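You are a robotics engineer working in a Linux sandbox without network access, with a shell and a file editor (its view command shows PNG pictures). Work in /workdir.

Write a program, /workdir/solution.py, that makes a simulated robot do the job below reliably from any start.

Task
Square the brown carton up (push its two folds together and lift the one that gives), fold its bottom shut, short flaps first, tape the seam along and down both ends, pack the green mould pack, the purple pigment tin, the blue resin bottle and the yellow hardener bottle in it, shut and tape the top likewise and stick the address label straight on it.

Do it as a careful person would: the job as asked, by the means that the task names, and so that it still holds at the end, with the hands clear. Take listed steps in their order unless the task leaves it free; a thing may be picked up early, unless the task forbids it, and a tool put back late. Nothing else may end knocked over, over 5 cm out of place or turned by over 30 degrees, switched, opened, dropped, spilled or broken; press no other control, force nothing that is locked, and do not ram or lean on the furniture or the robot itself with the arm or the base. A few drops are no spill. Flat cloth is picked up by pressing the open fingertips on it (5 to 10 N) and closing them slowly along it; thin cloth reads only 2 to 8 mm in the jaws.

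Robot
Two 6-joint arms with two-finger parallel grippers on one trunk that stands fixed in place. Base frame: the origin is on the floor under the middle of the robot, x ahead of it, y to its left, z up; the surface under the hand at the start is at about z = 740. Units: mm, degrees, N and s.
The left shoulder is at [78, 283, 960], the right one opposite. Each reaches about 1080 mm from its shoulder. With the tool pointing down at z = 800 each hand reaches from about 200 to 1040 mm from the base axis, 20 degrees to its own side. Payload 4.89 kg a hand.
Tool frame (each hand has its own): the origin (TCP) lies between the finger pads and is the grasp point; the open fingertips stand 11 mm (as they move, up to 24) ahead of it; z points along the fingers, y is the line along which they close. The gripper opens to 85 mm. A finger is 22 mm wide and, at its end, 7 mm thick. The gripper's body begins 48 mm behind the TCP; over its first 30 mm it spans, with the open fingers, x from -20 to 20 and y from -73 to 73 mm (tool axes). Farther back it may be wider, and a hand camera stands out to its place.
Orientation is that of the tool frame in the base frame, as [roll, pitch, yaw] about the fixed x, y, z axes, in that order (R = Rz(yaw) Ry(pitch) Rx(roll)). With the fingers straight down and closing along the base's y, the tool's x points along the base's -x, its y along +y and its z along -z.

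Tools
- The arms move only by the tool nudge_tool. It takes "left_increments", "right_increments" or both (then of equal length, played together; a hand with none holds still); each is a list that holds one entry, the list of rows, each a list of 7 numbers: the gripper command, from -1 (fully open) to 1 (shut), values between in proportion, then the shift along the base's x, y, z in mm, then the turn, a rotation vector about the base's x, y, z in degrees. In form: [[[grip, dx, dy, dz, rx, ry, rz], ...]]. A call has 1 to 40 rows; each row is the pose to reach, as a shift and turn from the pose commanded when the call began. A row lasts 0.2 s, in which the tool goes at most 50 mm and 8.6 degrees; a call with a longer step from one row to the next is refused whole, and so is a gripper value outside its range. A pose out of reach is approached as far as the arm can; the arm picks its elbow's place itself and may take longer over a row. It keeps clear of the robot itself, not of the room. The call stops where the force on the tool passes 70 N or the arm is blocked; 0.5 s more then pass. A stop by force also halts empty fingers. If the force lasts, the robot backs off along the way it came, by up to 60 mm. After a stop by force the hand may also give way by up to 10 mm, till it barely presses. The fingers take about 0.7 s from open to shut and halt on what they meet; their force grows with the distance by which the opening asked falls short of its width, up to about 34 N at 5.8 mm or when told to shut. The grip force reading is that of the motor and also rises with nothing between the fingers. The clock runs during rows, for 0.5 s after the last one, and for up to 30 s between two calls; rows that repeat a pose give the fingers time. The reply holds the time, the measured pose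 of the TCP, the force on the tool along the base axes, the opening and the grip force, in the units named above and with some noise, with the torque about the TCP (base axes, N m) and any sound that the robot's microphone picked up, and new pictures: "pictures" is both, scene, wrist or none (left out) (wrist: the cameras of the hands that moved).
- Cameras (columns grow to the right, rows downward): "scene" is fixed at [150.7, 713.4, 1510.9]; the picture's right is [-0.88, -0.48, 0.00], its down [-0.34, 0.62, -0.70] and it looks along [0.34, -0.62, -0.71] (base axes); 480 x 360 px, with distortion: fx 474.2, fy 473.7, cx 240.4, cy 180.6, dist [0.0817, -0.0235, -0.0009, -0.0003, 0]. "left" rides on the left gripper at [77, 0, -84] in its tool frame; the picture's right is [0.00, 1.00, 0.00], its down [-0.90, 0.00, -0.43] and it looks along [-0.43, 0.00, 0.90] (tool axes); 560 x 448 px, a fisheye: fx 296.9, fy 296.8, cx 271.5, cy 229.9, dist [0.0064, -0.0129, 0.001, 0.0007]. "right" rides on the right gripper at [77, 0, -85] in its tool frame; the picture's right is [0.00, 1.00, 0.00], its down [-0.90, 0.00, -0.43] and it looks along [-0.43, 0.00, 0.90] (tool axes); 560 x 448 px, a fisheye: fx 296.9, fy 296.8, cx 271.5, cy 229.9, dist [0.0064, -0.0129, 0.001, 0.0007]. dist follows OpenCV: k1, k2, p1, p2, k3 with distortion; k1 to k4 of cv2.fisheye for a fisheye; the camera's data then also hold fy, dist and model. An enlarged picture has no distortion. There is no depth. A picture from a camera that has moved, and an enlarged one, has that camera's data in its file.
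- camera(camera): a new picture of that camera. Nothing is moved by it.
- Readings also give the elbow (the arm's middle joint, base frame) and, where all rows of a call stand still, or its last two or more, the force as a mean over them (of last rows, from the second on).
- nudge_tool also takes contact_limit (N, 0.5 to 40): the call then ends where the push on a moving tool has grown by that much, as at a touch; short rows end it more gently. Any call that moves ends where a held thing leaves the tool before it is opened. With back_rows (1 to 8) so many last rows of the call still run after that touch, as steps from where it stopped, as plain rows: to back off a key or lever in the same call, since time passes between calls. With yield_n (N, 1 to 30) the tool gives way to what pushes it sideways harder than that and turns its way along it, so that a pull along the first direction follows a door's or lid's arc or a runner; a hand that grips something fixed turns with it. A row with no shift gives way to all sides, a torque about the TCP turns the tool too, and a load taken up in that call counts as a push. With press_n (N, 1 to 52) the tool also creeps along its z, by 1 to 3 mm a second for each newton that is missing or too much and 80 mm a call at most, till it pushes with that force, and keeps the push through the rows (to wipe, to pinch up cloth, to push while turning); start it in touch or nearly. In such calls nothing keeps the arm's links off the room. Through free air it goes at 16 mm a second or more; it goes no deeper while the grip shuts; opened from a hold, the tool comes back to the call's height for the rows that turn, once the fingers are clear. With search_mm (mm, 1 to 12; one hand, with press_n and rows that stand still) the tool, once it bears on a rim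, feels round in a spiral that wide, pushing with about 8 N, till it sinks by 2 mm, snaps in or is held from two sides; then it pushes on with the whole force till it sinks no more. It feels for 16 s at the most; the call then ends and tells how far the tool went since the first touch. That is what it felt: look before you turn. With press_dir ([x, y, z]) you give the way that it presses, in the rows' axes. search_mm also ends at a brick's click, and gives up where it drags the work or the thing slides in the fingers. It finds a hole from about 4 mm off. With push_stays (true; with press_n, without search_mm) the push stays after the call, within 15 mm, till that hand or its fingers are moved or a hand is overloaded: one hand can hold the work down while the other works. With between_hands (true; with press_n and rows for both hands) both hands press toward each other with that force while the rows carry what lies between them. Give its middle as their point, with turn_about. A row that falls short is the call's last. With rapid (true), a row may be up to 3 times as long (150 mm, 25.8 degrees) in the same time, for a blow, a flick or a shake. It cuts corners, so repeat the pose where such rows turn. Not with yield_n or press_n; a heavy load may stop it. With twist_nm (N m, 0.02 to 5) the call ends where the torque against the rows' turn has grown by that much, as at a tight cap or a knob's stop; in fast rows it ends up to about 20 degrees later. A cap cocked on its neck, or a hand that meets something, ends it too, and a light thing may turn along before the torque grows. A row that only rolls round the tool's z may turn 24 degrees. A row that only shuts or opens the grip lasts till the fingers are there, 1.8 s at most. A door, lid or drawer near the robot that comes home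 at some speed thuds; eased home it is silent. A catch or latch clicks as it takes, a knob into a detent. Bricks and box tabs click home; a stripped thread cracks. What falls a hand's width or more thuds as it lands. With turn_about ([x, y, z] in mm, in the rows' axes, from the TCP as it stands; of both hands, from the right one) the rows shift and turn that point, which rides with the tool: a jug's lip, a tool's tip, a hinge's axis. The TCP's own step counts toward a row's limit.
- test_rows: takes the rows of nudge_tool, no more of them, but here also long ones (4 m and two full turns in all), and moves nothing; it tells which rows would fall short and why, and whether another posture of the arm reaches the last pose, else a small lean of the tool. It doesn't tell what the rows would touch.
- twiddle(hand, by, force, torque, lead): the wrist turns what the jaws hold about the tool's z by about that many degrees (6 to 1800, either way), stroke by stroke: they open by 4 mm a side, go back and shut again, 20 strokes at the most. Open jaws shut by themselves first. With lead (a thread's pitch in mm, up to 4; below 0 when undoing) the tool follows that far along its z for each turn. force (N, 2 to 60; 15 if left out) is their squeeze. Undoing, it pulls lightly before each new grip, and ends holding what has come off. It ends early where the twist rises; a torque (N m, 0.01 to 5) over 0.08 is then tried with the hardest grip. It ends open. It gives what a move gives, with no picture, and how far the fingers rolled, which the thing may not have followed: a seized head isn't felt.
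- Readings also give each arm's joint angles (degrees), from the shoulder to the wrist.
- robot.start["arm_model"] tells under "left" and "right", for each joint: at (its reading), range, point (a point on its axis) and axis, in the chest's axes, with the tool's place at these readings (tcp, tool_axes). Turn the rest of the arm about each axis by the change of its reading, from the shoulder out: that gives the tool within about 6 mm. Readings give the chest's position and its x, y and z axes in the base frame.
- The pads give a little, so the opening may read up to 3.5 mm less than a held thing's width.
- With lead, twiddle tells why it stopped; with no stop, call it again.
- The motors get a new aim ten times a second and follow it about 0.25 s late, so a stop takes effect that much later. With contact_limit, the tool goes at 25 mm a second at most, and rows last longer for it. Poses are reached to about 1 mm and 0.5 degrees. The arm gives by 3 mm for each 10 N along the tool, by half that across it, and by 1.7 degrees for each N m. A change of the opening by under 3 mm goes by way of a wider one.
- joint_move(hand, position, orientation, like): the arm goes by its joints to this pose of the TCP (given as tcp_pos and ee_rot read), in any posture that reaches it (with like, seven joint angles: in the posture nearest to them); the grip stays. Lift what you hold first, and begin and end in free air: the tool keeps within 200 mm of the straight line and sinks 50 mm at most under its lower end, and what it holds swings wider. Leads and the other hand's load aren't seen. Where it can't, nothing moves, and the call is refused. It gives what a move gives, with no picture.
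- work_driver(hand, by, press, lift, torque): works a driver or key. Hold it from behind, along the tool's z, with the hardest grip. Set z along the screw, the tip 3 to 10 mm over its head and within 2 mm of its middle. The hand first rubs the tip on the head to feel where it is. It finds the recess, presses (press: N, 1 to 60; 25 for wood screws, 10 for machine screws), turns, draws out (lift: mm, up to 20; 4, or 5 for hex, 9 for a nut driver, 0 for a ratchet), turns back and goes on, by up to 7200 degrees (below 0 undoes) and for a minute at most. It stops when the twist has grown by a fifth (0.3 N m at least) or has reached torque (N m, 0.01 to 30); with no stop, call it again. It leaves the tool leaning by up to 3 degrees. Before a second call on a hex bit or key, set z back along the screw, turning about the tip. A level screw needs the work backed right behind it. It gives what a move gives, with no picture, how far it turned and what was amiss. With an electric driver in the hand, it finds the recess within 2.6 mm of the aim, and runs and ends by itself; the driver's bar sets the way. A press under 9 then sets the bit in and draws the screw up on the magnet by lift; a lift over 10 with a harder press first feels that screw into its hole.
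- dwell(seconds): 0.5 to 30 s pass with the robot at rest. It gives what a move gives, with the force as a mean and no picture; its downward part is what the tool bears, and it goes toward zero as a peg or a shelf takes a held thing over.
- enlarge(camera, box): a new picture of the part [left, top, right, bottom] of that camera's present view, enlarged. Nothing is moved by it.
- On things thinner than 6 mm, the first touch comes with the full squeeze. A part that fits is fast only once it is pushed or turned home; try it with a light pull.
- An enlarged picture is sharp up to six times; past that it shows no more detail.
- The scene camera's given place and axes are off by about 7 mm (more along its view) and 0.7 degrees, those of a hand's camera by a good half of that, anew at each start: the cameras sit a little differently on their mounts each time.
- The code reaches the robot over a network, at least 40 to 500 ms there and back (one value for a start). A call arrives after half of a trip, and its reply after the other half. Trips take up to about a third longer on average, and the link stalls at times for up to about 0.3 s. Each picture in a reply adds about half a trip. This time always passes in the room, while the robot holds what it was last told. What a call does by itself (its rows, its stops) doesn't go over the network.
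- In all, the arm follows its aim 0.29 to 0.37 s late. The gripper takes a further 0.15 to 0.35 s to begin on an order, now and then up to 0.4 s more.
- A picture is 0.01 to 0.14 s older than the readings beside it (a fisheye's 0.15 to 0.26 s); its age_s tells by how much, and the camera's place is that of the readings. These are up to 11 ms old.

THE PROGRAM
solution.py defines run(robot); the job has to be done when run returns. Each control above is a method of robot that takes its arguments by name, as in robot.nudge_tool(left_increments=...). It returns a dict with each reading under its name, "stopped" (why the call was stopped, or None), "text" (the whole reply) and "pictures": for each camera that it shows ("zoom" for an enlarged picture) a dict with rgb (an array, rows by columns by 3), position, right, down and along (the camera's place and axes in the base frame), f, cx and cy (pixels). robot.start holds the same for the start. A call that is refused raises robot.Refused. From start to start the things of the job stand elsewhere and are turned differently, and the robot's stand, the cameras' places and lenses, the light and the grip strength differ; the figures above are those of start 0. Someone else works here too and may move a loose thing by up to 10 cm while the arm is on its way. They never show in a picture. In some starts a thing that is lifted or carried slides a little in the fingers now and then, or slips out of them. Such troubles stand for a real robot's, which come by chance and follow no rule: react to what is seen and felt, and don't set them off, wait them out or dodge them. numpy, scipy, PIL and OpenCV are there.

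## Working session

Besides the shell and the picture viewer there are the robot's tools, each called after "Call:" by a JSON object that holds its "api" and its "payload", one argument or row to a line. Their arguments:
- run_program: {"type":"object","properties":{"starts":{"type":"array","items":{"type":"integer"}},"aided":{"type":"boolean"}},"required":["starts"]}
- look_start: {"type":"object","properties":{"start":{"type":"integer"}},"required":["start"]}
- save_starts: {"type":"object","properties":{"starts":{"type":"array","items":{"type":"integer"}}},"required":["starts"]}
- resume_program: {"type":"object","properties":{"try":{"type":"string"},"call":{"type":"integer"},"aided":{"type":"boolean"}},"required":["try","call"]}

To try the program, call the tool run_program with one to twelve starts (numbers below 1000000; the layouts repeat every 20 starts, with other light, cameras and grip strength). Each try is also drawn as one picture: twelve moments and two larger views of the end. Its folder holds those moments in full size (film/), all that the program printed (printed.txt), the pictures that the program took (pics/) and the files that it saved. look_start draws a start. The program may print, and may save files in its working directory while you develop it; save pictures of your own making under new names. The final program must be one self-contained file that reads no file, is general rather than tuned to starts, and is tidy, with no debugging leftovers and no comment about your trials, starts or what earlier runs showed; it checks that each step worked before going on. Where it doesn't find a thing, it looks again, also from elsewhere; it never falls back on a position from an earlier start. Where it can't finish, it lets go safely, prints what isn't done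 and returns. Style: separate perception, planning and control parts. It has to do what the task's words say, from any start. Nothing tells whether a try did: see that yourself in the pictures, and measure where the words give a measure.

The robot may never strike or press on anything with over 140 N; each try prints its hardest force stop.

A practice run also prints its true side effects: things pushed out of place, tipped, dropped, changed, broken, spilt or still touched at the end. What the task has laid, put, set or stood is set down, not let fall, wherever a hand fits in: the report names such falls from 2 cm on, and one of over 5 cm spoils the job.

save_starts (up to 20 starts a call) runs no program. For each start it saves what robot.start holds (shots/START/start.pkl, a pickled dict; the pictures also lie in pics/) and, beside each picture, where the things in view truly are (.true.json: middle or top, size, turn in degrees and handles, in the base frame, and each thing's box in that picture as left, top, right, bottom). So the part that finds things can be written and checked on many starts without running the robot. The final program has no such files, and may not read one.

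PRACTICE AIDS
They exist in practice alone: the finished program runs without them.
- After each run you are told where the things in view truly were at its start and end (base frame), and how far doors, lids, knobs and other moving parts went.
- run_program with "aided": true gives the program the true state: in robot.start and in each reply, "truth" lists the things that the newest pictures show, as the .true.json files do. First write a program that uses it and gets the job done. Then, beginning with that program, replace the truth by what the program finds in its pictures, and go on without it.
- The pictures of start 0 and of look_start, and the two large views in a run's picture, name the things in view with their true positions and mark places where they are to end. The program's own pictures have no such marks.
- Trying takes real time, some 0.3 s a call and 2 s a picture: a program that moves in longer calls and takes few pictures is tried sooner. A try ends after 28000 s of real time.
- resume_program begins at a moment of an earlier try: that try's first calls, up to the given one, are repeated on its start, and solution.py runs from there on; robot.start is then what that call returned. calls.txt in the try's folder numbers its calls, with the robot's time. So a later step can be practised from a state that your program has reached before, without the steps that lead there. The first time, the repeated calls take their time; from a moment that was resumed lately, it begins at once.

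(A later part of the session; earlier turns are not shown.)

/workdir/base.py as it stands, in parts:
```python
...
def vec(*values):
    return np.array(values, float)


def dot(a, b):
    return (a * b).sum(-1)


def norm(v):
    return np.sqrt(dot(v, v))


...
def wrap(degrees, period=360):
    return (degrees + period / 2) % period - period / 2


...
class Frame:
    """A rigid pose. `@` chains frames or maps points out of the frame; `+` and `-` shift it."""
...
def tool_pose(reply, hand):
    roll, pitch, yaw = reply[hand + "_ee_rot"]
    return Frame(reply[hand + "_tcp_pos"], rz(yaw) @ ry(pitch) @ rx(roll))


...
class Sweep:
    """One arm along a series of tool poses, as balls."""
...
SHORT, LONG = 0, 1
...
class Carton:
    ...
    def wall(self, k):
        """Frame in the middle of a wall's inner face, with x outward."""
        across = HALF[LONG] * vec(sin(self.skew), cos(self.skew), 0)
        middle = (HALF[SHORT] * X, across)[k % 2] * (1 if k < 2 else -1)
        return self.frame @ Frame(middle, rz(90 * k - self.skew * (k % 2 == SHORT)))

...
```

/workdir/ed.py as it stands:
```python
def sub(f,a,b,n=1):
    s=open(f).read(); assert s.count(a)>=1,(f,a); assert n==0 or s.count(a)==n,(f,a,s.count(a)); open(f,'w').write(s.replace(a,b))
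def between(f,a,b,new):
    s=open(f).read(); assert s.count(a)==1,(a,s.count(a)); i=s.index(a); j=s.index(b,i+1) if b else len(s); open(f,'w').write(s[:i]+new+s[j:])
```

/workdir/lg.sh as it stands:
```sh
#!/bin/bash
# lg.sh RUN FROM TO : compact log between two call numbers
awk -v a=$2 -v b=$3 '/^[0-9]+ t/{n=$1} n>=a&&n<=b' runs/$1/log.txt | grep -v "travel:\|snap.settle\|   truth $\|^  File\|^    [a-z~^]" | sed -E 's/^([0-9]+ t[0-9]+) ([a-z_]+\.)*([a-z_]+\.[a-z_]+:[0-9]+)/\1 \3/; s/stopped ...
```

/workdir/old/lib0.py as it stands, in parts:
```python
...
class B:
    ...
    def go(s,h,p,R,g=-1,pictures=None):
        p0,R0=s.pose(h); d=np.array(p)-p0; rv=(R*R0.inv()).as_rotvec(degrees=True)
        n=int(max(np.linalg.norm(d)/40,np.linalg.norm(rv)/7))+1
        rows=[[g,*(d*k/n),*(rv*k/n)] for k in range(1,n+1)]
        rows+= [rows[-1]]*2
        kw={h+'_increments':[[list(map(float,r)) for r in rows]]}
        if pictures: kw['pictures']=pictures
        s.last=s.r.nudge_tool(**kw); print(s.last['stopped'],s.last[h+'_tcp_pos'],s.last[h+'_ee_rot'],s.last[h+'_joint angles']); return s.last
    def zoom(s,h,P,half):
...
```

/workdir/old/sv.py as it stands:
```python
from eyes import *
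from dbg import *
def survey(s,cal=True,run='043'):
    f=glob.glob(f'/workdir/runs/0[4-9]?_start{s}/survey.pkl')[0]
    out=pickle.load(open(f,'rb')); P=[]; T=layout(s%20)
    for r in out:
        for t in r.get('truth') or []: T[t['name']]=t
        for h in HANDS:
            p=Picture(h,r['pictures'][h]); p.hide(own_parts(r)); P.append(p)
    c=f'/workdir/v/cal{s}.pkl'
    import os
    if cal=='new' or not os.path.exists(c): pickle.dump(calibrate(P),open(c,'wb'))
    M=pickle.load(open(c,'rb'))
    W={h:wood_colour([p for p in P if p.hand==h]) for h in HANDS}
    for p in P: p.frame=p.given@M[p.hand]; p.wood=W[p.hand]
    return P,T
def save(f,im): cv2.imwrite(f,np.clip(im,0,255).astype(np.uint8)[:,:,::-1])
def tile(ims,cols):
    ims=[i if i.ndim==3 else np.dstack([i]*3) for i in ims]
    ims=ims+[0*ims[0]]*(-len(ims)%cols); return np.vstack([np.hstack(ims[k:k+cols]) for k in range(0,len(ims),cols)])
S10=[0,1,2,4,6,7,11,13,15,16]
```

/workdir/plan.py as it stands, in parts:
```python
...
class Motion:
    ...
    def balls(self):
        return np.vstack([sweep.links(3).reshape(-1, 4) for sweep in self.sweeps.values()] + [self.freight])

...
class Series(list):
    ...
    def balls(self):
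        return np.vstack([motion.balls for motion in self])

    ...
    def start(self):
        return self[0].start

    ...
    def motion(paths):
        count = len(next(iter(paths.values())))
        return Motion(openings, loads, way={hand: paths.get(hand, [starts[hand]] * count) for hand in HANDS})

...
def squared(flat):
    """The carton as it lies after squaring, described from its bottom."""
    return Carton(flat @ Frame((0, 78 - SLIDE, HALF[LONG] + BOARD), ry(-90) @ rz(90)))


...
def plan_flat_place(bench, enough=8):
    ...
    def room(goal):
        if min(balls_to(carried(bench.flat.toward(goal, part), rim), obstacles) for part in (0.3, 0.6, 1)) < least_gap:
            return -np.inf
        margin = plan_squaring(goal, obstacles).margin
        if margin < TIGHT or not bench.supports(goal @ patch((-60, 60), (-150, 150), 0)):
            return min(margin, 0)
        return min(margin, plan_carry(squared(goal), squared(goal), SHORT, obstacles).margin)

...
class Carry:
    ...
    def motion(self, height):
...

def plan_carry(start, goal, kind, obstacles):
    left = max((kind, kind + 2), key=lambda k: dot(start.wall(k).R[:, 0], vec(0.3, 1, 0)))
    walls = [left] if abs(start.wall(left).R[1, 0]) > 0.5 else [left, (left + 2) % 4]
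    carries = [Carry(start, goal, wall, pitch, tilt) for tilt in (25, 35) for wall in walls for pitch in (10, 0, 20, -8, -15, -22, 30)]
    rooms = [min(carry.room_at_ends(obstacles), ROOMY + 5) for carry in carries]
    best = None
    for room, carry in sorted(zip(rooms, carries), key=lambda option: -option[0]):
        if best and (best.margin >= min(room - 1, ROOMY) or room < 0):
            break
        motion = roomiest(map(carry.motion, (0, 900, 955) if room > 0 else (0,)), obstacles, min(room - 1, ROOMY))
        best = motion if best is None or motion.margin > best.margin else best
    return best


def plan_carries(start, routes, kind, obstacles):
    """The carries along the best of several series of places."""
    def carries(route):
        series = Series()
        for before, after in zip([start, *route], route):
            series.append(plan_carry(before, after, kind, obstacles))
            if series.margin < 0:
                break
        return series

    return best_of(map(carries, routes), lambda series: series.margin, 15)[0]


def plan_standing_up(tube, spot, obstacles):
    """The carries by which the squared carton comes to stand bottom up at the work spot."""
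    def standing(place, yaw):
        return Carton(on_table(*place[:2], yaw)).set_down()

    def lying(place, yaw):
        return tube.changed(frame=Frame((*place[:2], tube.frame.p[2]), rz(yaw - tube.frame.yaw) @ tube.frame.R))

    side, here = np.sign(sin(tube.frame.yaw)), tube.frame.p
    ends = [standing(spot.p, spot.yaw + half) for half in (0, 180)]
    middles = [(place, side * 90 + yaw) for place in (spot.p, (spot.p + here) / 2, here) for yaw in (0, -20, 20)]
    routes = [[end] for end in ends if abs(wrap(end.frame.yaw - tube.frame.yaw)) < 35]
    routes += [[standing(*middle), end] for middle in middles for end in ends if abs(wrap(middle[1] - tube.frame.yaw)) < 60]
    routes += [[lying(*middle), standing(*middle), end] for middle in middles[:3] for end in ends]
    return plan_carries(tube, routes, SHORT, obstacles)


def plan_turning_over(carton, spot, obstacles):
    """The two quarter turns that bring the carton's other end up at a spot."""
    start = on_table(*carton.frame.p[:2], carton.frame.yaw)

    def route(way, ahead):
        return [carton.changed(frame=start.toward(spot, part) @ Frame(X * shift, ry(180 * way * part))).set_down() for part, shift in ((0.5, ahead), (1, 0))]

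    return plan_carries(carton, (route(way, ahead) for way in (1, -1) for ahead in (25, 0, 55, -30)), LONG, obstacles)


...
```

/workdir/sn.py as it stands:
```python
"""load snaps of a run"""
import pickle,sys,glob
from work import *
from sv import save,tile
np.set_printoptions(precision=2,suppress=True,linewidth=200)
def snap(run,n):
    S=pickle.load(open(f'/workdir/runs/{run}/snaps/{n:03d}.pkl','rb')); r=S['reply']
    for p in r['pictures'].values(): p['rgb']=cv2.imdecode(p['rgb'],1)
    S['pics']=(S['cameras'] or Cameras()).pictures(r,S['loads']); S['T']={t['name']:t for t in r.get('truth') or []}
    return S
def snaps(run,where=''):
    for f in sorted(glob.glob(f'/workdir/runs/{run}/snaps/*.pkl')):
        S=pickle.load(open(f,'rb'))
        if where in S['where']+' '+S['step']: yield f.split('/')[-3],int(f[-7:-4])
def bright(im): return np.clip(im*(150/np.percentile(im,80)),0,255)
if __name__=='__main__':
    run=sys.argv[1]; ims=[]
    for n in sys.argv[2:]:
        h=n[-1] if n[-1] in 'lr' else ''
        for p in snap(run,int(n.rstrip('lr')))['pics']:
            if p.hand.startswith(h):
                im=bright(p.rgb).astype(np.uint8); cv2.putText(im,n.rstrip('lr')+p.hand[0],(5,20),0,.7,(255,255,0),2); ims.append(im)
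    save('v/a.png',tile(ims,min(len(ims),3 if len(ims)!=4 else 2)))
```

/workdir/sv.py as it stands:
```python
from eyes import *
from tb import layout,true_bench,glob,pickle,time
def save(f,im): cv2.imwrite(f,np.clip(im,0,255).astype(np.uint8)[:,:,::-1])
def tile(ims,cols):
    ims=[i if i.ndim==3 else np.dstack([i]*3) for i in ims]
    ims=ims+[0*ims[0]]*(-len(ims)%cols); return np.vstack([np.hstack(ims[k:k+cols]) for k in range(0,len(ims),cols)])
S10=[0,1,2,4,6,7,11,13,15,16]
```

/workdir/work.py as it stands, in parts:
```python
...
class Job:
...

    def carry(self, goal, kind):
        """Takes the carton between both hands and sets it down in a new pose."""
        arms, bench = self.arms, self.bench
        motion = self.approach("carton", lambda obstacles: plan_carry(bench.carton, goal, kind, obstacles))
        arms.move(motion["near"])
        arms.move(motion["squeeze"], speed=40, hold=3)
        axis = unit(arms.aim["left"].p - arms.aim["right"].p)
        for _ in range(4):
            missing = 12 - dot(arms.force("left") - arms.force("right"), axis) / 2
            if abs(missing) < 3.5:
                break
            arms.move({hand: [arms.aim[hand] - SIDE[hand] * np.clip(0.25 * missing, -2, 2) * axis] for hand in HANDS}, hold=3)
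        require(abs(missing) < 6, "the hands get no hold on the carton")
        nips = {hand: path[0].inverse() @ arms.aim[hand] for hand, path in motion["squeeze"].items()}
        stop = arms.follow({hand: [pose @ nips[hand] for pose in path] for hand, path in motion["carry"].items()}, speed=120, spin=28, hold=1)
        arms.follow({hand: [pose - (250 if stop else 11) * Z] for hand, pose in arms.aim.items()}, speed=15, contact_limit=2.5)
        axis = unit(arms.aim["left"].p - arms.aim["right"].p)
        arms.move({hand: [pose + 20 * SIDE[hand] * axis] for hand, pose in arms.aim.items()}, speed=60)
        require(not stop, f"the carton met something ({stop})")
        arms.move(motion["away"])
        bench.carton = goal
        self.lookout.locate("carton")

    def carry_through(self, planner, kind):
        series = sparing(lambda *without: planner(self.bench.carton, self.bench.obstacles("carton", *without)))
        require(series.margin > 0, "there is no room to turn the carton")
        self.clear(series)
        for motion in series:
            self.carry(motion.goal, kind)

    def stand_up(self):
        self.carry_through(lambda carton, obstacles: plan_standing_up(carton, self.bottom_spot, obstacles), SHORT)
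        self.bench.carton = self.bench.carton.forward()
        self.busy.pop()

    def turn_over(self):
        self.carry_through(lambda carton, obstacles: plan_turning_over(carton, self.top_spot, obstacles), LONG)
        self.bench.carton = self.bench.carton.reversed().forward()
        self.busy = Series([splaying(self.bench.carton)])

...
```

```bash
cd /workdir && cat > e1.py <<'E'
from ed import *
sub('plan.py','''def plan_carry(start, goal, kind, obstacles):
    left = max((kind, kind + 2), key=lambda k: dot(start.wall(k).R[:, 0], vec(0.3, 1, 0)))
    walls = [left] if abs(start.wall(left).R[1, 0]) > 0.5 else [left, (left + 2) % 4]
''','''def plan_carry(start, goal, obstacles):
    """The best carry by a pair of walls that are upright at both its ends."""
    walls = [k for k in range(4) if max(abs(carton.wall(k).R[2, 0]) for carton in (start, goal)) < 0.5 and start.wall(k).R[1, 0] > -0.5]
    walls.sort(key=lambda k: -start.wall(k).R[1, 0] - goal.wall(k).R[1, 0])
''')
sub('plan.py','plan_carry(squared(goal), squared(goal), SHORT, obstacles)','plan_carry(squared(goal), squared(goal), obstacles)')
sub('plan.py','def plan_carries(start, routes, kind, obstacles):','def plan_carries(start, routes, obstacles):')
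sub('plan.py','plan_carry(before, after, kind, obstacles)','plan_carry(before, after, obstacles)')
sub('plan.py','''    routes += [[lying(*middle)''','''    routes += [[standing(place, yaw), standing(place, yaw + 0.6 * wrap(end.frame.yaw - yaw)), end] for place, yaw in middles[::3] for end in ends]
    routes += [[lying(*middle)''')
sub('plan.py','plan_carries(tube, routes, SHORT, obstacles)','plan_carries(tube, routes, obstacles)')
sub('plan.py','(25, 0, 55, -30)), LONG, obstacles)','(25, 0, 55, -30)), obstacles)')
sub('work.py','def carry(self, goal, kind):','def carry(self, goal):')
sub('work.py','plan_carry(bench.carton, goal, kind, obstacles)','plan_carry(bench.carton, goal, obstacles)')
sub('work.py','def carry_through(self, planner, kind):','def carry_through(self, planner):')
sub('work.py','self.carry(motion.goal, kind)','self.carry(motion.goal)')
sub('work.py','self.bottom_spot, obstacles), SHORT)','self.bottom_spot, obstacles))')
sub('work.py','self.top_spot, obstacles), LONG)','self.top_spot, obstacles))')
E
python3 e1.py; export OMP_NUM_THREADS=1; timeout 400 python3 fake.py 0; cat v/f2.txt
```

```text
0 490,80,-15 490,80,-30 sim 831 calls 388 pics 98 cpu 115 pu15 bl25 ye28 | ca45 ca15 | ca24 ca18 ca22 | ca26 ca45 | gu14 ca38 | ca17 ca16 | ca45 | gr32 | pu17 | bl21 | ye23 | ca26 ca45 | gu45 ca10 | la42 |
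1 465,5,-15 515,55,0 sim 775 calls 373 pics 95 cpu 44 gr29 bl25 | ca25 ca25 | ca27 ca32 ca35 | ca26 ca45 | gu25 ca38 | ca39 ca32 | ca45 | gr28 | pu20 | bl21 | ye17 | ca26 ca45 | gu45 ca33 | la28 |
4 465,-20,-15 465,5,-30 sim 775 calls 365 pics 92 cpu 72 gr24 ye15 | ca10 | ca18 ca16 ca10 | ca26 ca45 | gu12 ca38 | ca34 ca21 | ca45 | gr14 | pu21 | bl8 | ye22 | ca26 ca16 | gu45 ca8 | la42 |
```

```bash
cd /workdir && cat solution.py
```

```text
import sys; sys.path.insert(0,'/workdir')
import dev
def run(robot): dev.play(robot)
```

Call:
{"api": "run_program", "payload": {
  "starts": [0,1,2,3],
  "aided": true
}}

```text
start 0: the program ran to its end; ended at 486 s after 188 calls; force stops 0; side effects: parcel tape gun is still touched; picture: runs/046_start0/film.png
truly, at the start (base frame, mm): brown carton middle [426.0, 125.0, 742.0], turned -96.0 degrees; green mould pack middle [290.0, -169.0, 761.0], turned -87.0 degrees; brown carton inside top [381.0, 129.0, 808.0], turned -96.0 degrees; purple pigment tin middle [265.0, -101.0, 756.0], turned 173.0 degrees; blue resin bottle middle [419.0, -162.0, 780.0], turned -58.0 degrees; yellow hardener bottle middle [590.0, -5.0, 775.0], turned -137.0 degrees; address label middle [568.0, -120.0, 815.0], turned -90.0 degrees; label feeder middle [648.0, -119.0, 808.0], turned -90.0 degrees; red cottage roof middle [532.0, -288.0, 771.0], turned -90.0 degrees; carton leaflet middle [737.0, 196.0, 873.0], turned -88.0 degrees; upper cottage storey middle [435.0, -258.0, 767.0], turned -110.0 degrees; red tape gun middle [464.0, 329.0, 769.0], turned -2.0 degrees; brown carton right top flap middle [490.0, -42.0, 744.0], turned to -0.0 degrees (shut 90.0, open 0.0); brown carton back top flap middle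 [497.0, -12.0, 750.0], turned to 0.0 degrees (shut 90.0, open 0.0); lower cottage storey middle [357.0, -303.0, 763.0], turned -75.0 degrees; door lever middle [922.0, 611.0, 1021.0], turned to -0.0 degrees (shut 0.0, open 40.0)
truly, at the end (base frame, mm): brown carton middle [512.0, 151.0, 856.0], turned 168.0 degrees; green mould pack middle [290.0, -169.0, 761.0], turned -87.0 degrees; brown carton inside top [498.0, 86.0, 901.0], turned 168.0 degrees; blue resin bottle middle [360.0, -221.0, 780.0], turned 32.0 degrees; red tape gun middle [410.0, 296.0, 987.0], turned 1.0 degrees; brown carton right bottom flap middle [432.0, 99.0, 900.0], turned to 96.3 degrees (shut 90.0, open 0.0); brown carton front bottom flap middle [505.0, 118.0, 907.0], turned to 90.4 degrees (shut 90.0, open 0.0); brown carton right wall middle [400.0, 107.0, 856.0], turned to 87.6 degrees (shut 90.0, open 0.0); brown carton back bottom flap middle [485.0, 54.0, 907.0], turned to 90.5 degrees (shut 90.0, open 0.0); brown carton left bottom flap middle [558.0, 73.0, 902.0], turned to 92.1 degrees (shut 90.0, open 0.0); brown carton right top flap middle [401.0, 107.0, 777.0], turned to -0.0 degrees (shut 90.0, open 0.0); brown carton front top flap middle [512.0, 150.0, 773.0], turned to 0.7 degrees (shut 90.0, open 0.0); brown carton back wall middle [478.0, 21.0, 856.0], turned to 92.4 degrees (shut 90.0, open 0.0); brown carton left wall middle [590.0, 65.0, 856.0], turned to 87.6 degrees (shut 90.0, open 0.0); carton leaflet middle [737.0, 196.0, 873.0], turned -88.0 degrees
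truly, parts that move: brown carton right top flap turns from 90 (shut) to 0 (open) degrees: -0 at the start, -0 to -0 on the way, -0 at the end; brown carton back top flap turns from 90 (shut) to 0 (open) degrees: 0 at the start, 0 to 1 on the way, 0.6 at the end; door lever turns from 0 (shut) to 40 (open) degrees: -0 at the start, -0 to -0 on the way, -0 at the end; brown carton left wall turns from 90 (shut) to 0 (open) degrees: 2 at the start, 2 to 134.8 on the way, 87.6 at the end; brown carton left bottom flap turns from 90 (shut) to 0 (open) degrees: 0 at the start, 0 to 152.1 on the way, 92.1 at the end; brown carton left top flap turns from 90 (shut) to 0 (open) degrees: 0 at the start, 0 to 0 on the way, 0 at the end; light switch rocker turns from -7 (shut) to 7 (open) degrees: 7 at the start, 7 to 7 on the way, 7 at the end; brown carton front top flap turns from 90 (shut) to 0 (open) degrees: 0 at the start, -0.4 to 0.7 on the way, 0.7 at the end
FAILED tape its bottom Failed('a move was stopped (out of reach)')
clock 465.2 calls 184

start 1: the program ran to its end; ended at 652 s after 250 calls; force stops 0; side effects: purple pigment tin was let fall 3 cm into its place; picture: runs/046_start1/film.png
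truly, at the start (base frame, mm): brown carton middle [447.0, 82.0, 742.0], turned -90.0 degrees; green mould pack middle [417.0, -212.0, 761.0], turned 111.0 degrees; brown carton inside top [402.0, 82.0, 808.0], turned -90.0 degrees; purple pigment tin middle [272.0, -282.0, 756.0], turned -17.0 degrees; blue resin bottle middle [498.0, -220.0, 780.0], turned 26.0 degrees; yellow hardener bottle middle [616.0, -124.0, 775.0], turned 17.0 degrees; address label middle [649.0, -198.0, 815.0], turned -106.0 degrees; red cottage roof middle [582.0, -338.0, 771.0], turned -90.0 degrees; red tape gun middle [538.0, 261.0, 769.0], turned -1.0 degrees; upper cottage storey middle [485.0, -308.0, 767.0], turned -110.0 degrees; lower cottage storey middle [407.0, -353.0, 763.0], turned -75.0 degrees; brown carton left top flap middle [527.0, 112.0, 748.0], turned to 0.0 degrees (shut 90.0, open 0.0); garden base middle [482.0, -538.0, 753.0], turned -90.0 degrees; garden leaflet middle [776.0, -538.0, 873.0], turned -90.0 degrees; label feeder middle [726.0, -220.0, 808.0], turned -106.0 degrees; carton leaflet middle [811.0, 110.0, 873.0], turned -88.0 degrees
truly, at the end (base frame, mm): brown carton middle [511.0, 129.0, 792.0], turned 1.0 degrees; green mould pack middle [516.0, 28.0, 764.0], turned -178.0 degrees; brown carton inside top [513.0, 62.0, 748.0], turned 1.0 degrees; purple pigment tin middle [461.0, 95.0, 767.0], turned 37.0 degrees; blue resin bottle middle [557.0, -239.0, 780.0], turned 26.0 degrees; yellow hardener bottle middle [616.0, -124.0, 775.0], turned 17.0 degrees; address label middle [649.0, -198.0, 815.0], turned -106.0 degrees; brown carton left top flap middle [419.0, 60.0, 872.0], turned to 0.0 degrees (shut 90.0, open 0.0); brown carton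 front top flap middle [511.0, 156.0, 861.0], turned to -56.8 degrees (shut 90.0, open 0.0); brown carton right top flap middle [613.0, 64.0, 872.0], turned to 0.0 degrees (shut 90.0, open 0.0); brown carton back top flap middle [521.0, -32.0, 862.0], turned to -54.4 degrees (shut 90.0, open 0.0); brown carton back wall middle [521.0, -5.0, 792.0], turned to 92.9 degrees (shut 90.0, open 0.0); brown carton left wall middle [419.0, 60.0, 792.0], turned to 87.1 degrees (shut 90.0, open 0.0); brown carton right wall middle [613.0, 64.0, 792.0], turned to 87.1 degrees (shut 90.0, open 0.0); brown carton left bottom flap middle [452.0, 62.0, 746.0], turned to 90.0 degrees (shut 90.0, open 0.0); brown carton front bottom flap middle [512.0, 95.0, 742.0], turned to 90.4 degrees (shut 90.0, open 0.0)
truly, parts that move: brown carton left top flap turns from 90 (shut) to 0 (open) degrees: 0 at the start, 0 to 0 on the way, 0 at the end; light switch rocker turns from -7 (shut) to 7 (open) degrees: 7 at the start, 7 to 7 on the way, 7 at the end; brown carton front top flap turns from 90 (shut) to 0 (open) degrees: 0 at the start, -109.2 to 0.2 on the way, -56.8 at the end; brown carton left wall turns from 90 (shut) to 0 (open) degrees: 2 at the start, 2 to 134.8 on the way, 87.1 at the end; brown carton left bottom flap turns from 90 (shut) to 0 (open) degrees: 0 at the start, 0 to 159.5 on the way, 90 at the end; brown carton back top flap turns from 90 (shut) to 0 (open) degrees: 0 at the start, -104.5 to 2.4 on the way, -54.4 at the end; brown carton back wall turns from 90 (shut) to 0 (open) degrees: 178 at the start, 45.2 to 178 on the way, 92.9 at the end; brown carton back bottom flap turns from 90 (shut) to 0 (open) degrees: 0 at the start, -2.7 to 90.4 on the way, 90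 at the end
FAILED pack the purple pigment tin Failed('the carton does not stay in its place')
clock 631.1 calls 246

start 2: the program ran to its end; ended at 962 s after 384 calls; force stops 0; side effects: none; picture: runs/046_start2/film.png
truly, at the start (base frame, mm): brown carton middle [531.0, 69.0, 742.0], turned -175.0 degrees; green mould pack middle [449.0, -122.0, 761.0], turned 175.0 degrees; brown carton inside top [527.0, 113.0, 808.0], turned -175.0 degrees; purple pigment tin middle [349.0, -123.0, 756.0], turned -8.0 degrees; blue resin bottle middle [663.0, -154.0, 780.0], turned 180.0 degrees; yellow hardener bottle middle [655.0, 114.0, 775.0], turned 112.0 degrees; address label middle [687.0, -88.0, 815.0], turned -90.0 degrees; garden leaflet middle [826.0, -438.0, 873.0], turned -90.0 degrees; red tape gun middle [540.0, 376.0, 769.0], turned 0.0 degrees; red cottage roof middle [632.0, -238.0, 771.0], turned -90.0 degrees; brown carton left bottom flap middle [555.0, 151.0, 748.0], turned to 0.0 degrees (shut 90.0, open 0.0); brown carton front bottom flap middle [524.0, 152.0, 742.0], turned to 0.0 degrees (shut 90.0, open 0.0); label feeder middle [767.0, -88.0, 808.0], turned -90.0 degrees; upper cottage storey middle [535.0, -208.0, 767.0], turned -110.0 degrees; garden base middle [532.0, -438.0, 753.0], turned -90.0 degrees; brown carton left wall middle [561.0, 71.0, 748.0], turned to 2.0 degrees (shut 90.0, open 0.0)
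truly, at the end (base frame, mm): brown carton middle [512.0, 115.0, 792.0], turned 0.0 degrees; address label middle [512.0, 15.0, 845.0], turned -90.0 degrees; brown carton front top flap middle [512.0, 82.0, 843.0], turned to 90.3 degrees (shut 90.0, open 0.0); brown carton right top flap middle [577.0, 47.0, 839.0], turned to 90.0 degrees (shut 90.0, open 0.0); brown carton back top flap middle [515.0, 14.0, 843.0], turned to 90.2 degrees (shut 90.0, open 0.0); brown carton left top flap middle [450.0, 49.0, 838.0], turned to 91.8 degrees (shut 90.0, open 0.0); brown carton right wall middle [610.0, 48.0, 792.0], turned to 88.8 degrees (shut 90.0, open 0.0); brown carton back wall middle [515.0, -19.0, 792.0], turned to 91.2 degrees (shut 90.0, open 0.0); brown carton left wall middle [417.0, 48.0, 792.0], turned to 88.8 degrees (shut 90.0, open 0.0); red turret top middle [382.0, -193.0, 754.0], turned -90.0 degrees; upper cottage storey middle [535.0, -208.0, 767.0], turned -110.0 degrees; lower cottage storey middle [457.0, -253.0, 763.0], turned -75.0 degrees; battery tea light middle [372.0, -273.0, 757.0], turned -90.0 degrees; carton leaflet middle [886.0, 207.0, 873.0], turned -90.0 degrees; label feeder middle [767.0, -88.0, 808.0], turned -90.0 degrees; red cottage roof middle [632.0, -238.0, 771.0], turned -90.0 degrees
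truly, parts that move: brown carton left bottom flap turns from 90 (shut) to 0 (open) degrees: 0 at the start, 0 to 157 on the way, 89.6 at the end; brown carton front bottom flap turns from 90 (shut) to 0 (open) degrees: 0 at the start, -1.5 to 90.6 on the way, 90 at the end; brown carton left wall turns from 90 (shut) to 0 (open) degrees: 2 at the start, 2 to 134.5 on the way, 88.8 at the end; brown carton back bottom flap turns from 90 (shut) to 0 (open) degrees: 0 at the start, 0 to 90.6 on the way, 90 at the end; light switch rocker turns from -7 (shut) to 7 (open) degrees: 7 at the start, 7 to 7 on the way, 7 at the end; brown carton left top flap turns from 90 (shut) to 0 (open) degrees: 0 at the start, 0 to 152.9 on the way, 91.8 at the end; brown carton front top flap turns from 90 (shut) to 0 (open) degrees: 0 at the start, -104.9 to 90.4 on the way, 90.3 at the end; brown carton back top flap turns from 90 (shut) to 0 (open) degrees: 0 at the start, -107.6 to 90.4 on the way, 90.2 at the end
ALL DONE
clock 959.1 calls 382

start 3: the program ran to its end; ended at 961 s after 381 calls; force stops 0; side effects: none; picture: runs/046_start3/film.png
truly, at the start (base frame, mm): brown carton middle [484.0, 70.0, 742.0], turned -93.0 degrees; green mould pack middle [357.0, -225.0, 761.0], turned -91.0 degrees; brown carton inside top [440.0, 72.0, 808.0], turned -93.0 degrees; purple pigment tin middle [335.0, -40.0, 756.0], turned 156.0 degrees; blue resin bottle middle [656.0, -36.0, 780.0], turned -128.0 degrees; yellow hardener bottle middle [556.0, -219.0, 775.0], turned -7.0 degrees; address label middle [655.0, -194.0, 815.0], turned -86.0 degrees; upper cottage storey middle [535.0, -308.0, 767.0], turned -110.0 degrees; red cottage roof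 middle [632.0, -338.0, 771.0], turned -90.0 degrees; lower cottage storey middle [457.0, -353.0, 763.0], turned -75.0 degrees; red tape gun middle [503.0, 263.0, 769.0], turned 3.0 degrees; label feeder middle [735.0, -189.0, 808.0], turned -86.0 degrees; garden base middle [532.0, -538.0, 753.0], turned -90.0 degrees; red turret top middle [382.0, -293.0, 754.0], turned -90.0 degrees; brown carton left top flap middle [566.0, 96.0, 748.0], turned to 0.0 degrees (shut 90.0, open 0.0); battery tea light middle [372.0, -373.0, 757.0], turned -90.0 degrees
truly, at the end (base frame, mm): brown carton middle [509.0, 97.0, 792.0], turned 1.0 degrees; address label middle [517.0, -2.0, 845.0], turned -89.0 degrees; brown carton front top flap middle [510.0, 64.0, 843.0], turned to 90.5 degrees (shut 90.0, open 0.0); brown carton right top flap middle [576.0, 31.0, 837.0], turned to 93.5 degrees (shut 90.0, open 0.0); brown carton back top flap middle [514.0, -3.0, 843.0], turned to 90.3 degrees (shut 90.0, open 0.0); brown carton left top flap middle [448.0, 30.0, 838.0], turned to 92.7 degrees (shut 90.0, open 0.0); brown carton right wall middle [609.0, 32.0, 792.0], turned to 88.9 degrees (shut 90.0, open 0.0); brown carton back wall middle [514.0, -36.0, 792.0], turned to 91.1 degrees (shut 90.0, open 0.0); brown carton left wall middle [415.0, 29.0, 792.0], turned to 88.9 degrees (shut 90.0, open 0.0); red tape gun middle [502.0, 264.0, 769.0], turned 4.0 degrees; carton leaflet middle [869.0, 108.0, 873.0], turned -89.0 degrees; red turret top middle [382.0, -293.0, 754.0], turned -90.0 degrees; upper cottage storey middle [535.0, -308.0, 767.0], turned -110.0 degrees; lower cottage storey middle [457.0, -353.0, 763.0], turned -75.0 degrees; light switch rocker middle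 [985.0, 100.0, 1193.0], turned to 7.0 degrees (shut -7.0, open 7.0); label feeder middle [735.0, -189.0, 808.0], turned -86.0 degrees
truly, parts that move: brown carton left top flap turns from 90 (shut) to 0 (open) degrees: 0 at the start, 0 to 153.7 on the way, 92.7 at the end; brown carton left wall turns from 90 (shut) to 0 (open) degrees: 2 at the start, 2 to 134.3 on the way, 88.9 at the end; brown carton front top flap turns from 90 (shut) to 0 (open) degrees: 0 at the start, -105.2 to 90.6 on the way, 90.5 at the end; brown carton left bottom flap turns from 90 (shut) to 0 (open) degrees: 0 at the start, 0 to 169.6 on the way, 89.6 at the end; brown carton right bottom flap turns from 90 (shut) to 0 (open) degrees: -0 at the start, -0 to 140 on the way, 89.7 at the end; brown carton front bottom flap turns from 90 (shut) to 0 (open) degrees: 0 at the start, -1.5 to 91.1 on the way, 90 at the end; light switch rocker turns from -7 (shut) to 7 (open) degrees: 7 at the start, 7 to 7 on the way, 7 at the end; brown carton back top flap turns from 90 (shut) to 0 (open) degrees: 0 at the start, -107.1 to 90.6 on the way, 90.3 at the end
ALL DONE
clock 957.9 calls 379
```

View /workdir/runs/046_start3/film.png

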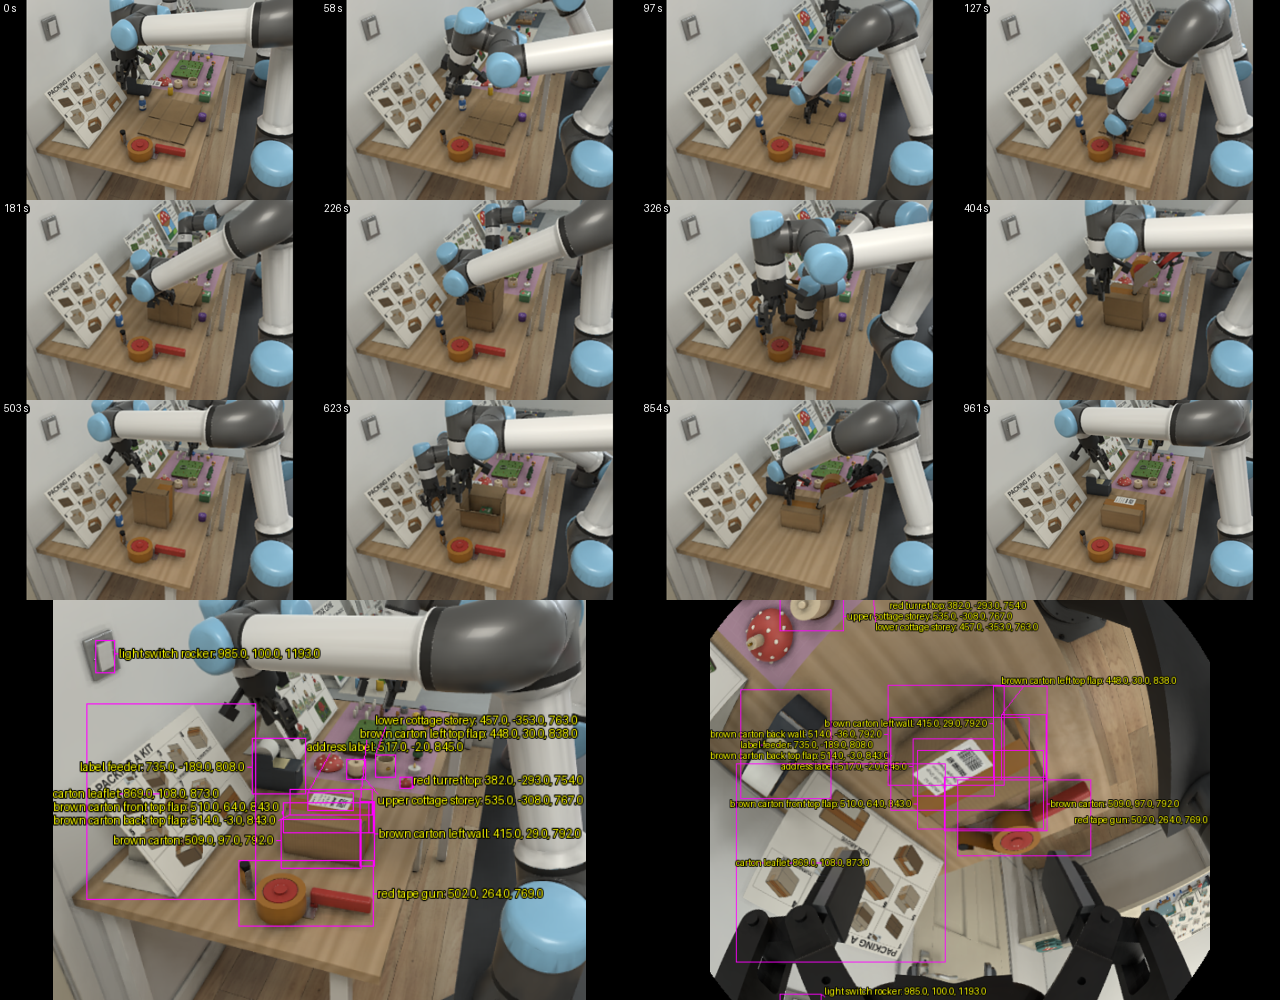

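```bash
cd /workdir; cat v/f2.txt | cut -c1-250; ./lg.sh 046_start0 178 190 330; ./lg.sh 046_start1 205 250 200
```

```text
1 465,5,-15 515,55,0 sim 775 calls 373 pics 95 cpu 44 gr29 bl25 | ca25 ca25 | ca27 ca32 ca35 | ca26 ca45 | gu25 ca38 | ca39 ca32 | ca45 | gr28 | pu20 | bl21 | ye17 | ca26 ca45 | gu45 ca33 | la28 |
4 465,-20,-15 465,5,-30 sim 775 calls 365 pics 92 cpu 72 gr24 ye15 | ca10 | ca18 ca16 ca10 | ca26 ca45 | gu12 ca38 | ca34 ca21 | ca45 | gr14 | pu21 | bl8 | ye22 | ca26 ca16 | gu45 ca8 | la42 |
    carton l lim40(j5@19/20) self350 fore114 trunk100 table148 | r lim97(j2@9/20) self230 fore88 trunk99 table148 | mutual12 | ob 4 [ 14. 424. 330.] ball [706. -46. 919.  21.] [465.  30. 856.] [465.  30. 740.]
7 465,30,-15 465,30,-30 sim 774 calls 356 pics 89 cpu 178 gr21 | ca16 | ca22 ca18 ca4 | ca26 ca45 | gu33 ca36 | ca37 ca10 | ca42 | gr22 | pu45 | bl20 | ye30 | ca26 ca36 | gu45 ca5 | la32 |
16 565,30,0 565,30,0 sim 719 calls 335 pics 86 cpu 14 | ca40 | ca38 ca45 ca45 | ca21 ca45 | gu21 ca38 | ca44 ca36 | ca45 | gr20 | pu21 | bl30 | ye23 | ca21 ca45 | gu45 ca38 | la29 |
2 465,55,0 515,55,0 sim 765 calls 365 pics 92 cpu 22 ye26 gr30 | ca38 | ca23 ca23 ca45 | ca26 ca45 | gu38 ca38 | ca45 ca22 | ca45 | gr42 | pu29 | bl13 | ye25 | ca26 ca45 | gu45 ca38 | la37 |
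6 490,30,0 490,30,0 sim 808 calls 378 pics 95 cpu 48 bl45 gr9 | ca6 ca24 | ca14 ca26 ca17 | ca26 ca45 | gu21 ca38 | ca30 ca28 | ca45 | gr27 | pu21 | bl25 | ye45 | ca26 ca44 | gu45 ca15 | la16 |
11 565,30,0 565,30,0 sim 796 calls 370 pics 91 cpu 58 gr28 pu45 bl26 | ca28 | ca29 ca45 | ca21 ca45 | gu13 ca38 | ca45 ca40 | ca45 | gr15 | pu45 | bl20 | ye27 | ca21 ca45 | gu29 ca38 | la23 |
13 540,105,-30 565,155,-30 sim 392 calls 181 pics 41 cpu 115 gr35 pu20 bl23 ye45 | ca20 ca19 | ca18 ca24 | ca26 ca45 | gu14 ca24 FAILED tape its bottom: there is no free way for the hands ['tape:676', 'taped:271', 'look_from:194', 'travel:115', 'plan
178 t450 bear.roll:147 r[246 149 989]e[-2.2 -0.5 0.5] F[-3.9 1.3 -2.8] o22.1 
179 t452 cut.roll:161 r[267 144 1006]e[-1.4 -0.2 -0.2] F[-3.5 1.2 -3.8] o22.1 
180 t455 cut.roll:161 r[283 140 1018]e[-2. -0.8 -0.8] F[-3. 0.8 -4.2] o22.1 
181 t457 cut.roll:161 r[300 137 1028]e[-2.5 0.5 -0.2] F[-5.7 1.5 -2.2] o22.1 HEARD snap 
182 t460 tape.lay_strip:670 r[238 150 1086]e[-0. -1.1 -0.4] F[0.2 0.4 -4.2] o22.1 
183 t461 lay_strip.shift:650 l[553 72 995]e[0.7 0.6 -1.8] F[-0.2 -0.7 -0.4] o44.0 
right_elbow: [166.6, -248.4, 1337.0]
left joints allow a turn about the tool's z of: [90.0, -250.0]
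right joints allow a turn about the tool's z of: [280.0, -70.0]
chest position: [-0.1, 0.1, 960.1]
chest axes: [[1.0, 0.0001, 0.0], [-0.0001, 1.0, 0.0001], [0.0, -0.0001, 1.0]]
FAILED tape its bottom Failed('a move was stopped (out of reach)') Traceback (most recent call last):
 ~~~~^^
base.Failed: a move was stopped (out of reach)

 ** moved red tape gun [691.0, 38.0, 1053.0] -> [427.0, 280.0, 1023.0] yaw 166.0 -9.0 tilt 31
 truth C[512. 151. 856.] y168 t90 babofl=90 bawa=92 frbofl=90 frtofl=1 lebofl=92 ribofl=96 riwa=88
186 t475 let_go:95 r[371 276 848] F[0. 0.5 -4.7] o22.1 STOP 6r force on the
187 t478 release.grip:89 r[372 276 848]e[0.3 0. 0. ] F[-0.1 0.2 -0.7] o39.2 
188 t486 let_go:97 l[252 664 1133]e[-0.2 0.7 -0.2] F[-0.3 0.4 0.5] o44.0 r[372 276 1034]e[0.7 -0.2 -25.8] F[0.1 0.2 -4.9] o38.4 UNREACH the arm would meet the other arm; short by 27.0 mm and 0.0 degrees)
left joints allow a turn about the tool's z of: [90.0, -250.0]
right joints allow a turn about the tool's z of: [280.0, -70.0]
chest position: [0.0, 0.1, 960.1]
chest axes: [[1.0, 0.0, -0.0001], [0.0, 1.0, 0.0], [0.0001, 0.0, 1.0]]
205 t540 carry_through.carry:554 l[506 161 803]e[-0.1 -1. -0.1] F[-0.6 0.1 0.4] o60.3 r[509 -50 805]e[0. 0.8 1.9] F[0.5 0.3 0.2] o60.1 
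206 t542 carry_through.carry:554 l[508 182 913]e[0.3 0.7 -1.4] F[0.3 -0.2 0.1] o60.3 r[508 -68 914]e[0.3 2.8 0.2] F[-0.1 0.7 0.1] o60.1 
 truth C[513. 122. 792.] y-1 t90 batofl=1 bawa=93 lebofl=94 lewa=87 riwa=87
 place_carton [514.5 55.7 794.5] yaw -178.9 score 0.42 upper [90. 90. 90. 90.]
 find carton got-true [2.7 0.5] 2.1 | known-true [3.2 -0.3] 1.0 | got-known [-0.5 0.7] 1.1 0.6s
===== 6 open its top wide after call 208
 truth C[513. 122. 792.] y-1 t90 babofl=90 batofl=1 bawa=93 frbofl=90 lewa=87 riwa=87
 place_carton [515.6 57. 794.5] yaw -0.5 score 0.40 upper [0. 0. 0. 0.]
 find carton got-true [3.7 1.7] 0.5 | known-true [2.7 0.5] 2.1 | got-known [1. 1.2] -1.6 0.6s
 approached carton margin 45
211 t551 splay:592 l[515 102 912]e[1.6 -1. 0.6] F[-0.1 0.7 0.9] o60.5 r[517 9 913]e[1.2 0.8 2.2] F[0.3 0.1 -1.1] o60.2 
212 t556 splay:593 l[513 172 850]e[0.6 1. 2.5] F[1.1 -0.3 8. ] o60.9 r[518 -61 849]e[1.3 -1.3 1.5] F[-0.1 0.2 4. ] o60.2 
213 t557 splay:595 l[514 164 893]e[1.6 1.1 -1.2] F[-0.5 0.5 0.1] o60.3 r[517 -53 895]e[0.2 -1.2 0.7] F[0.3 1. -0.1] o60.0 
214 t558 splay:595 l[513 151 908]e[0.3 1.2 -0.3] F[0.4 -0.6 1.1] o60.3 r[516 -39 909]e[0.1 -0.5 0.3] F[0. -0.6 0.8] o60.4 
215 t560 splay:595 l[514 150 988]e[1.4 -0.3 -0.3] F[0. 0.2 -0.8] o60.3 r[514 -40 988]e[-1.9 -1. -0.1] F[0.3 0.5 0. ] o60.4 
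 truth C[510. 130. 792.] y1 t90 batofl=-54 bawa=93 frtofl=-57 lewa=87 ribofl=90 riwa=87
 place_carton [514.5 62.6 794.5] yaw 2.3 score 0.44 upper [0. -68. 0. -48.]
 place_carton [514.2 62.6 794.5] yaw 2.2 score 0.50 upper [0. -58. 0. -54.]
===== 7 pack the green mould pack after call 217
 truth C[510. 130. 792.] y1 t90 batofl=-54 frtofl=-57 riwa=87
 find green mould pack got-true [-1. 0.8] -0.1 | known-true [-1. 0.8] -0.1 | got-known [0. 0.] 0.0 0.1s
 approached green mould pack margin 28
220 t570 stow.grasp:427 r[389 -224 824]e[-1.6 -0.2 -2.8] F[-0.3 0.3 -0.3] o71.0 
 truth C[510. 130. 792.] y1 t90 batofl=-54 frtofl=-57
 find green mould pack got-true [-1.1 1. ] -0.3 | known-true [-1. 0.8] -0.1 | got-known [-0.1 0.2] -0.2 0.1s
222 t574 stow.grasp:427 r[379 -227 782]e[-1.6 -0.3 -0.2] F[0.1 0. 0. ] o71.0 
223 t576 grasp.grip:355 r[379 -228 783]e[-1.6 -0.5 0.4] F[0. 0. 0.1] o53.8 
224 t578 stow.transfer:439 r[398 -220 909]e[-1.8 -0.5 -1.4] F[-0.4 0.1 -0.7] o53.8 
 ** moved green mould pack [376.0, -230.0, 761.0] -> [514.0, 40.0, 948.0] yaw 111.0 -178.0 tilt 1
 truth C[510. 130. 792.] y1 t90 babofl=90 batofl=-54 bawa=93 frtofl=-57 lebofl=94 lewa=87 riwa=87
 place_carton [516. 63.7 794.5] yaw 1.4 score 0.55 upper [0. -58. 0. -54.]
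 find carton got-true [4.8 0.4] 0.4 | known-true [3.1 -0.6] 1.2 | got-known [1.8 1.1] -0.8 0.3s
 inside [] HELD green[-2.5 0.2 4.4] t1
227 t585 stow.transfer.<genexpr>.set_down:396 r[515 37 878]e[-1.6 -0.6 -1.6] F[0.2 0.5 -0.1] o53.8 
228 t589 stow.transfer.<genexpr>.set_down:396 r[516 34 803]e[-0.7 1.2 -2.1] F[-0.7 0.9 -0.8] o53.8 
229 t591 stow.transfer.<genexpr>.set_down:396 r[515 34 791] F[-0.7 -0.6 0.9] o53.8 STOP 7r force on the
230 t592 stow.transfer.<genexpr>.set_down:396 r[515 34 791] F[0. -1.1 1.4] o53.8 STOP 3r force on the
231 t594 <genexpr>.set_down.release.grip:89 r[515 33 792]e[0.4 -0.6 0.1] F[-0.1 0.1 0.1] o65.4 
232 t596 stow.transfer.<genexpr>.set_down:396 r[517 46 974]e[0.9 -1.6 -2.2] F[0.4 -0.1 1.6] o65.4 
 ** moved green mould pack [514.0, 40.0, 948.0] -> [515.0, 29.0, 765.0] yaw -178.0 -178.0 tilt 0
 truth C[511. 130. 792.] y1 t90 babofl=90 batofl=-54 bawa=93 frtofl=-57 lebofl=94 lewa=87 riwa=87
 place_carton [515.5 64.2 794.5] yaw 1.4 score 0.60 upper [0. -58. 0. -54.]
 find carton got-true [3.3 0.9] 0.4 | known-true [3.8 0.4] 0.4 | got-known [-0.5 0.5] 0.0 0.5s
 find green mould pack got-true [-0.1 -0.1] 0.2 | known-true [1.4 -1.8] -0.6 | got-known [-1.5 1.8] 0.8 0.0s
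 inside [] green[2.2 -34.3 -29.5] t0
===== 8 pack the purple pigment tin after call 233
 ** moved fir tree [327.0, -456.0, 773.0] -> [329.0, -523.0, 773.0] yaw -90.0 -90.0 tilt 0
 truth C[511. 130. 792.] y1 t90 batofl=-54
 find purple pigment tin got-true [-0.5 -0.8] 0.0 | known-true [-0.5 0.2] 0.0 | got-known [0. -1.] 0.0 0.1s
 approached purple pigment tin margin 21
236 t605 stow.grasp:427 l[267 -283 824]e[2. 0.6 1.3] F[-0.5 0.3 0.9] o57.2 
 ** moved fir tree [329.0, -523.0, 773.0] -> [327.0, -456.0, 773.0] yaw -90.0 -90.0 tilt 0
 ** moved fir tree [327.0, -456.0, 773.0] -> [329.0, -523.0, 773.0] yaw -90.0 -90.0 tilt 0
 truth C[511. 130. 792.] y1 t90
 find purple pigment tin got-true [-0.5 -0.8] 0.0 | known-true [-0.5 0.2] 0.0 | got-known [0. -1.] 0.0 0.1s
238 t609 stow.grasp:427 l[268 -282 778]e[-0.5 0.7 0.1] F[-0.5 1.2 0.1] o57.2 
239 t611 grasp.grip:355 l[268 -282 779]e[-0.5 0.5 0.9] F[0.1 -0. 0.5] o40.4 
240 t613 stow.transfer:439 l[264 -286 906]e[3.1 -1.9 -1.3] F[-0.1 0.5 -0.6] o40.4 
 ** moved purple pigment tin [272.0, -282.0, 756.0] -> [484.0, 72.0, 954.0] yaw -17.0 62.0 tilt 21
 truth C[511. 130. 792.] y1 t90 batofl=-54 bawa=93 frbofl=90 frtofl=-57 lebofl=94 lewa=87 riwa=87
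 place_carton [513.5 62.4 794.5] yaw 1.3 score 0.52 upper [0. -58. 0. -54.]
 find carton got-true [1.3 -0.8] 0.3 | known-true [3.3 0.9] 0.4 | got-known [-2. -1.8] -0.1 0.5s
 find green mould pack got-true [0.3 1.2] 0.7 | known-true [-2.2 -1.8] 0.1 | got-known [2.5 3. ] 0.6 0.1s
 inside [] green[2.2 -34.3 -29.5] t0 HELD purple[0.3 0.3 1.2] t21
 ** moved purple pigment tin [484.0, 72.0, 954.0] -> [483.0, 68.0, 955.0] yaw 62.0 -119.0 tilt 21
 truth C[511. 130. 792.] y1 t90 batofl=-54 bawa=93 frbofl=90 frtofl=-57 lebofl=94 lewa=87 riwa=87
 place_carton [513.7 62.4 794.5] yaw 2.0 score 0.55 upper [0. -58. 0. -54.]
 find carton got-true [1.6 -0.8] 1.0 | known-true [1.3 -0.8] 0.3 | got-known [0.2 0. ] 0.8 0.5s
 find green mould pack got-true [-1.2 -1.8] 0.2 | known-true [1. 1.2] 1.5 | got-known [-2.2 -3. ] -1.3 0.1s
 inside [] green[2.2 -34.3 -29.5] t0 HELD purple[0.2 0.1 1.2] t21
 truth C[511. 130. 792.] y1 t90 batofl=-54 bawa=93 frbofl=90 frtofl=-57 lebofl=94 lewa=87 riwa=87
 place_carton [513.5 62.4 794.5] yaw 1.4 score 0.51 upper [0. -58. 0. -54.]
 find carton got-true [1.3 -0.8] 0.4 | known-true [1.6 -0.8] 1.0 | got-known [-0.2 0. ] -0.6 0.4s
 find green mould pack got-true [0.1 1.2] 0.7 | known-true [-1.8 -1.8] -0.4 | got-known [2. 3.] 1.1 0.0s
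 inside [] green[2.2 -34.3 -29.5] t0 HELD purple[0.1 -0.3 1.1] t21
FAILED pack the purple pigment tin Failed('the carton does not stay in its place') Traceback (most recent call last):
 ~~~~^^
 ~~~~~~~~~~~~~^^^^^^^^^^^^^^^^^
 ~~~^^^^^^^^^^^^^^^^^^^^^^^^^^^^^^^^^^^^^^^^^^^^^^
 ~~~^^
base.Failed: the carton does not stay in its place

 truth C[511. 130. 792.] y1 t90 batofl=-54 bawa=93 frbofl=90 frtofl=-57 lebofl=94 lewa=87 riwa=87
248 t640 let_go:95 l[491 66 825] F[0.7 -0.7 0.2] o40.4 STOP 5l force on the
249 t642 release.grip:89 l[492 65 826]e[1.1 -0.8 1.3] F[0.1 0.3 0.1] o54.7 
250 t652 let_go:97 l[495 67 1059]e[4.3 0.8 -0.7] F[-0.8 0.1 0.3] o54.7 r[479 -329 1102]e[-0.7 0.4 1. ] F[0. -0.2 -0.5] o65.4 
```

```bash
cd /workdir && grep -A12 "^184 " runs/046_start0/log.txt | cut -c1-420; tail -8 runs/046_start0/calls.txt | cut -c1-260; cat > t2.py <<'E'
from sn import *
from tb import why
S=snap('046_start0',185); r=S['reply']; P={h:tool_pose(r,h) for h in HANDS}
print({h:(P[h].p,r[h+'_joint angles']) for h in HANDS})
names=np.repeat(['col','sh','upper','elbow','fore','w1','w2','w3'],LINK_BALLS)
def gap(P):
    a,b=[Sweep(h,[P[h]],22).balls[0] for h in HANDS]; d=norm(a[:,None,:3]-b[None,:,:3])-a[:,None,3]-b[None,:,3]; i,j=np.unravel_index(d.argmin(),d.shape)
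    print(d.min(),names[i] if i<len(names) else 'tool%d'%(i-len(names)),names[j] if j<len(names) else 'tool%d'%(j-len(names)),a[i],b[j])
gap(P); gap({'left':P['left'],'right':Frame((372,276,1034),P['right'].R)})
E
python3 t2.py
```

```text
184 t465 tape.return_gun.go_to.travel:328 l[ 252  663 1133]e[ 101.9 -197.4   33. ] F[1.2 0.2 0.1] o44.0 r[ 371  275 1035]e[-43.4 -40.9  95.6] F[ 0.   0.2 -4.1] o22.1   UNREACH 1, 126.1, 94.3, -105.4]
right_elbow: [166.6, -248.4, 1337.0]
left joints allow a turn about the tool's z of: [90.0, -250.0]
right joints allow a turn about the tool's z of: [280.0, -70.0]
chest position: [-0.1, 0.1, 960.1]
chest axes: [[1.0, 0.0001, 0.0], [-0.0001, 1.0, 0.0001], [0.0, -0.0001, 1.0]]
FAILED tape its bottom Failed('a move was stopped (out of reach)') Traceback (most recent call last):
  File "/workdir/dev.py", line 107, in play
    try: step()
         ~~~~^^
  File "/workdir/work.py", line 672, in tape
    self.return_gun(home)
    ~~~~~~~~~~~~~~~^^^^^^
181 457.0 s nudge_tool
182 460.1 s nudge_tool
183 461.2 s nudge_tool
184 465.2 s nudge_tool
185 466.1 s nudge_tool
186 474.8 s nudge_tool
187 477.5 s nudge_tool
188 486.4 s nudge_tool
{'left': (array([ 251.6,  663.6, 1132.6]), [-77.4, -29.4, 0.0, 112.8, 83.1, 90.1, -80.7]), 'right': (array([ 371.6,  274.8, 1034.2]), [57.1, 28.0, 0.0, 78.2, 126.2, 94.3, -105.4])}
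40.841820403640185 upper w2 [ 160.41  236.93 1237.58   52.  ] [ 273.24  156.05 1235.35   46.  ]
40.50959738843065 upper w2 [ 160.41  236.93 1237.58   52.  ] [ 273.67  157.23 1235.15   46.  ]
```

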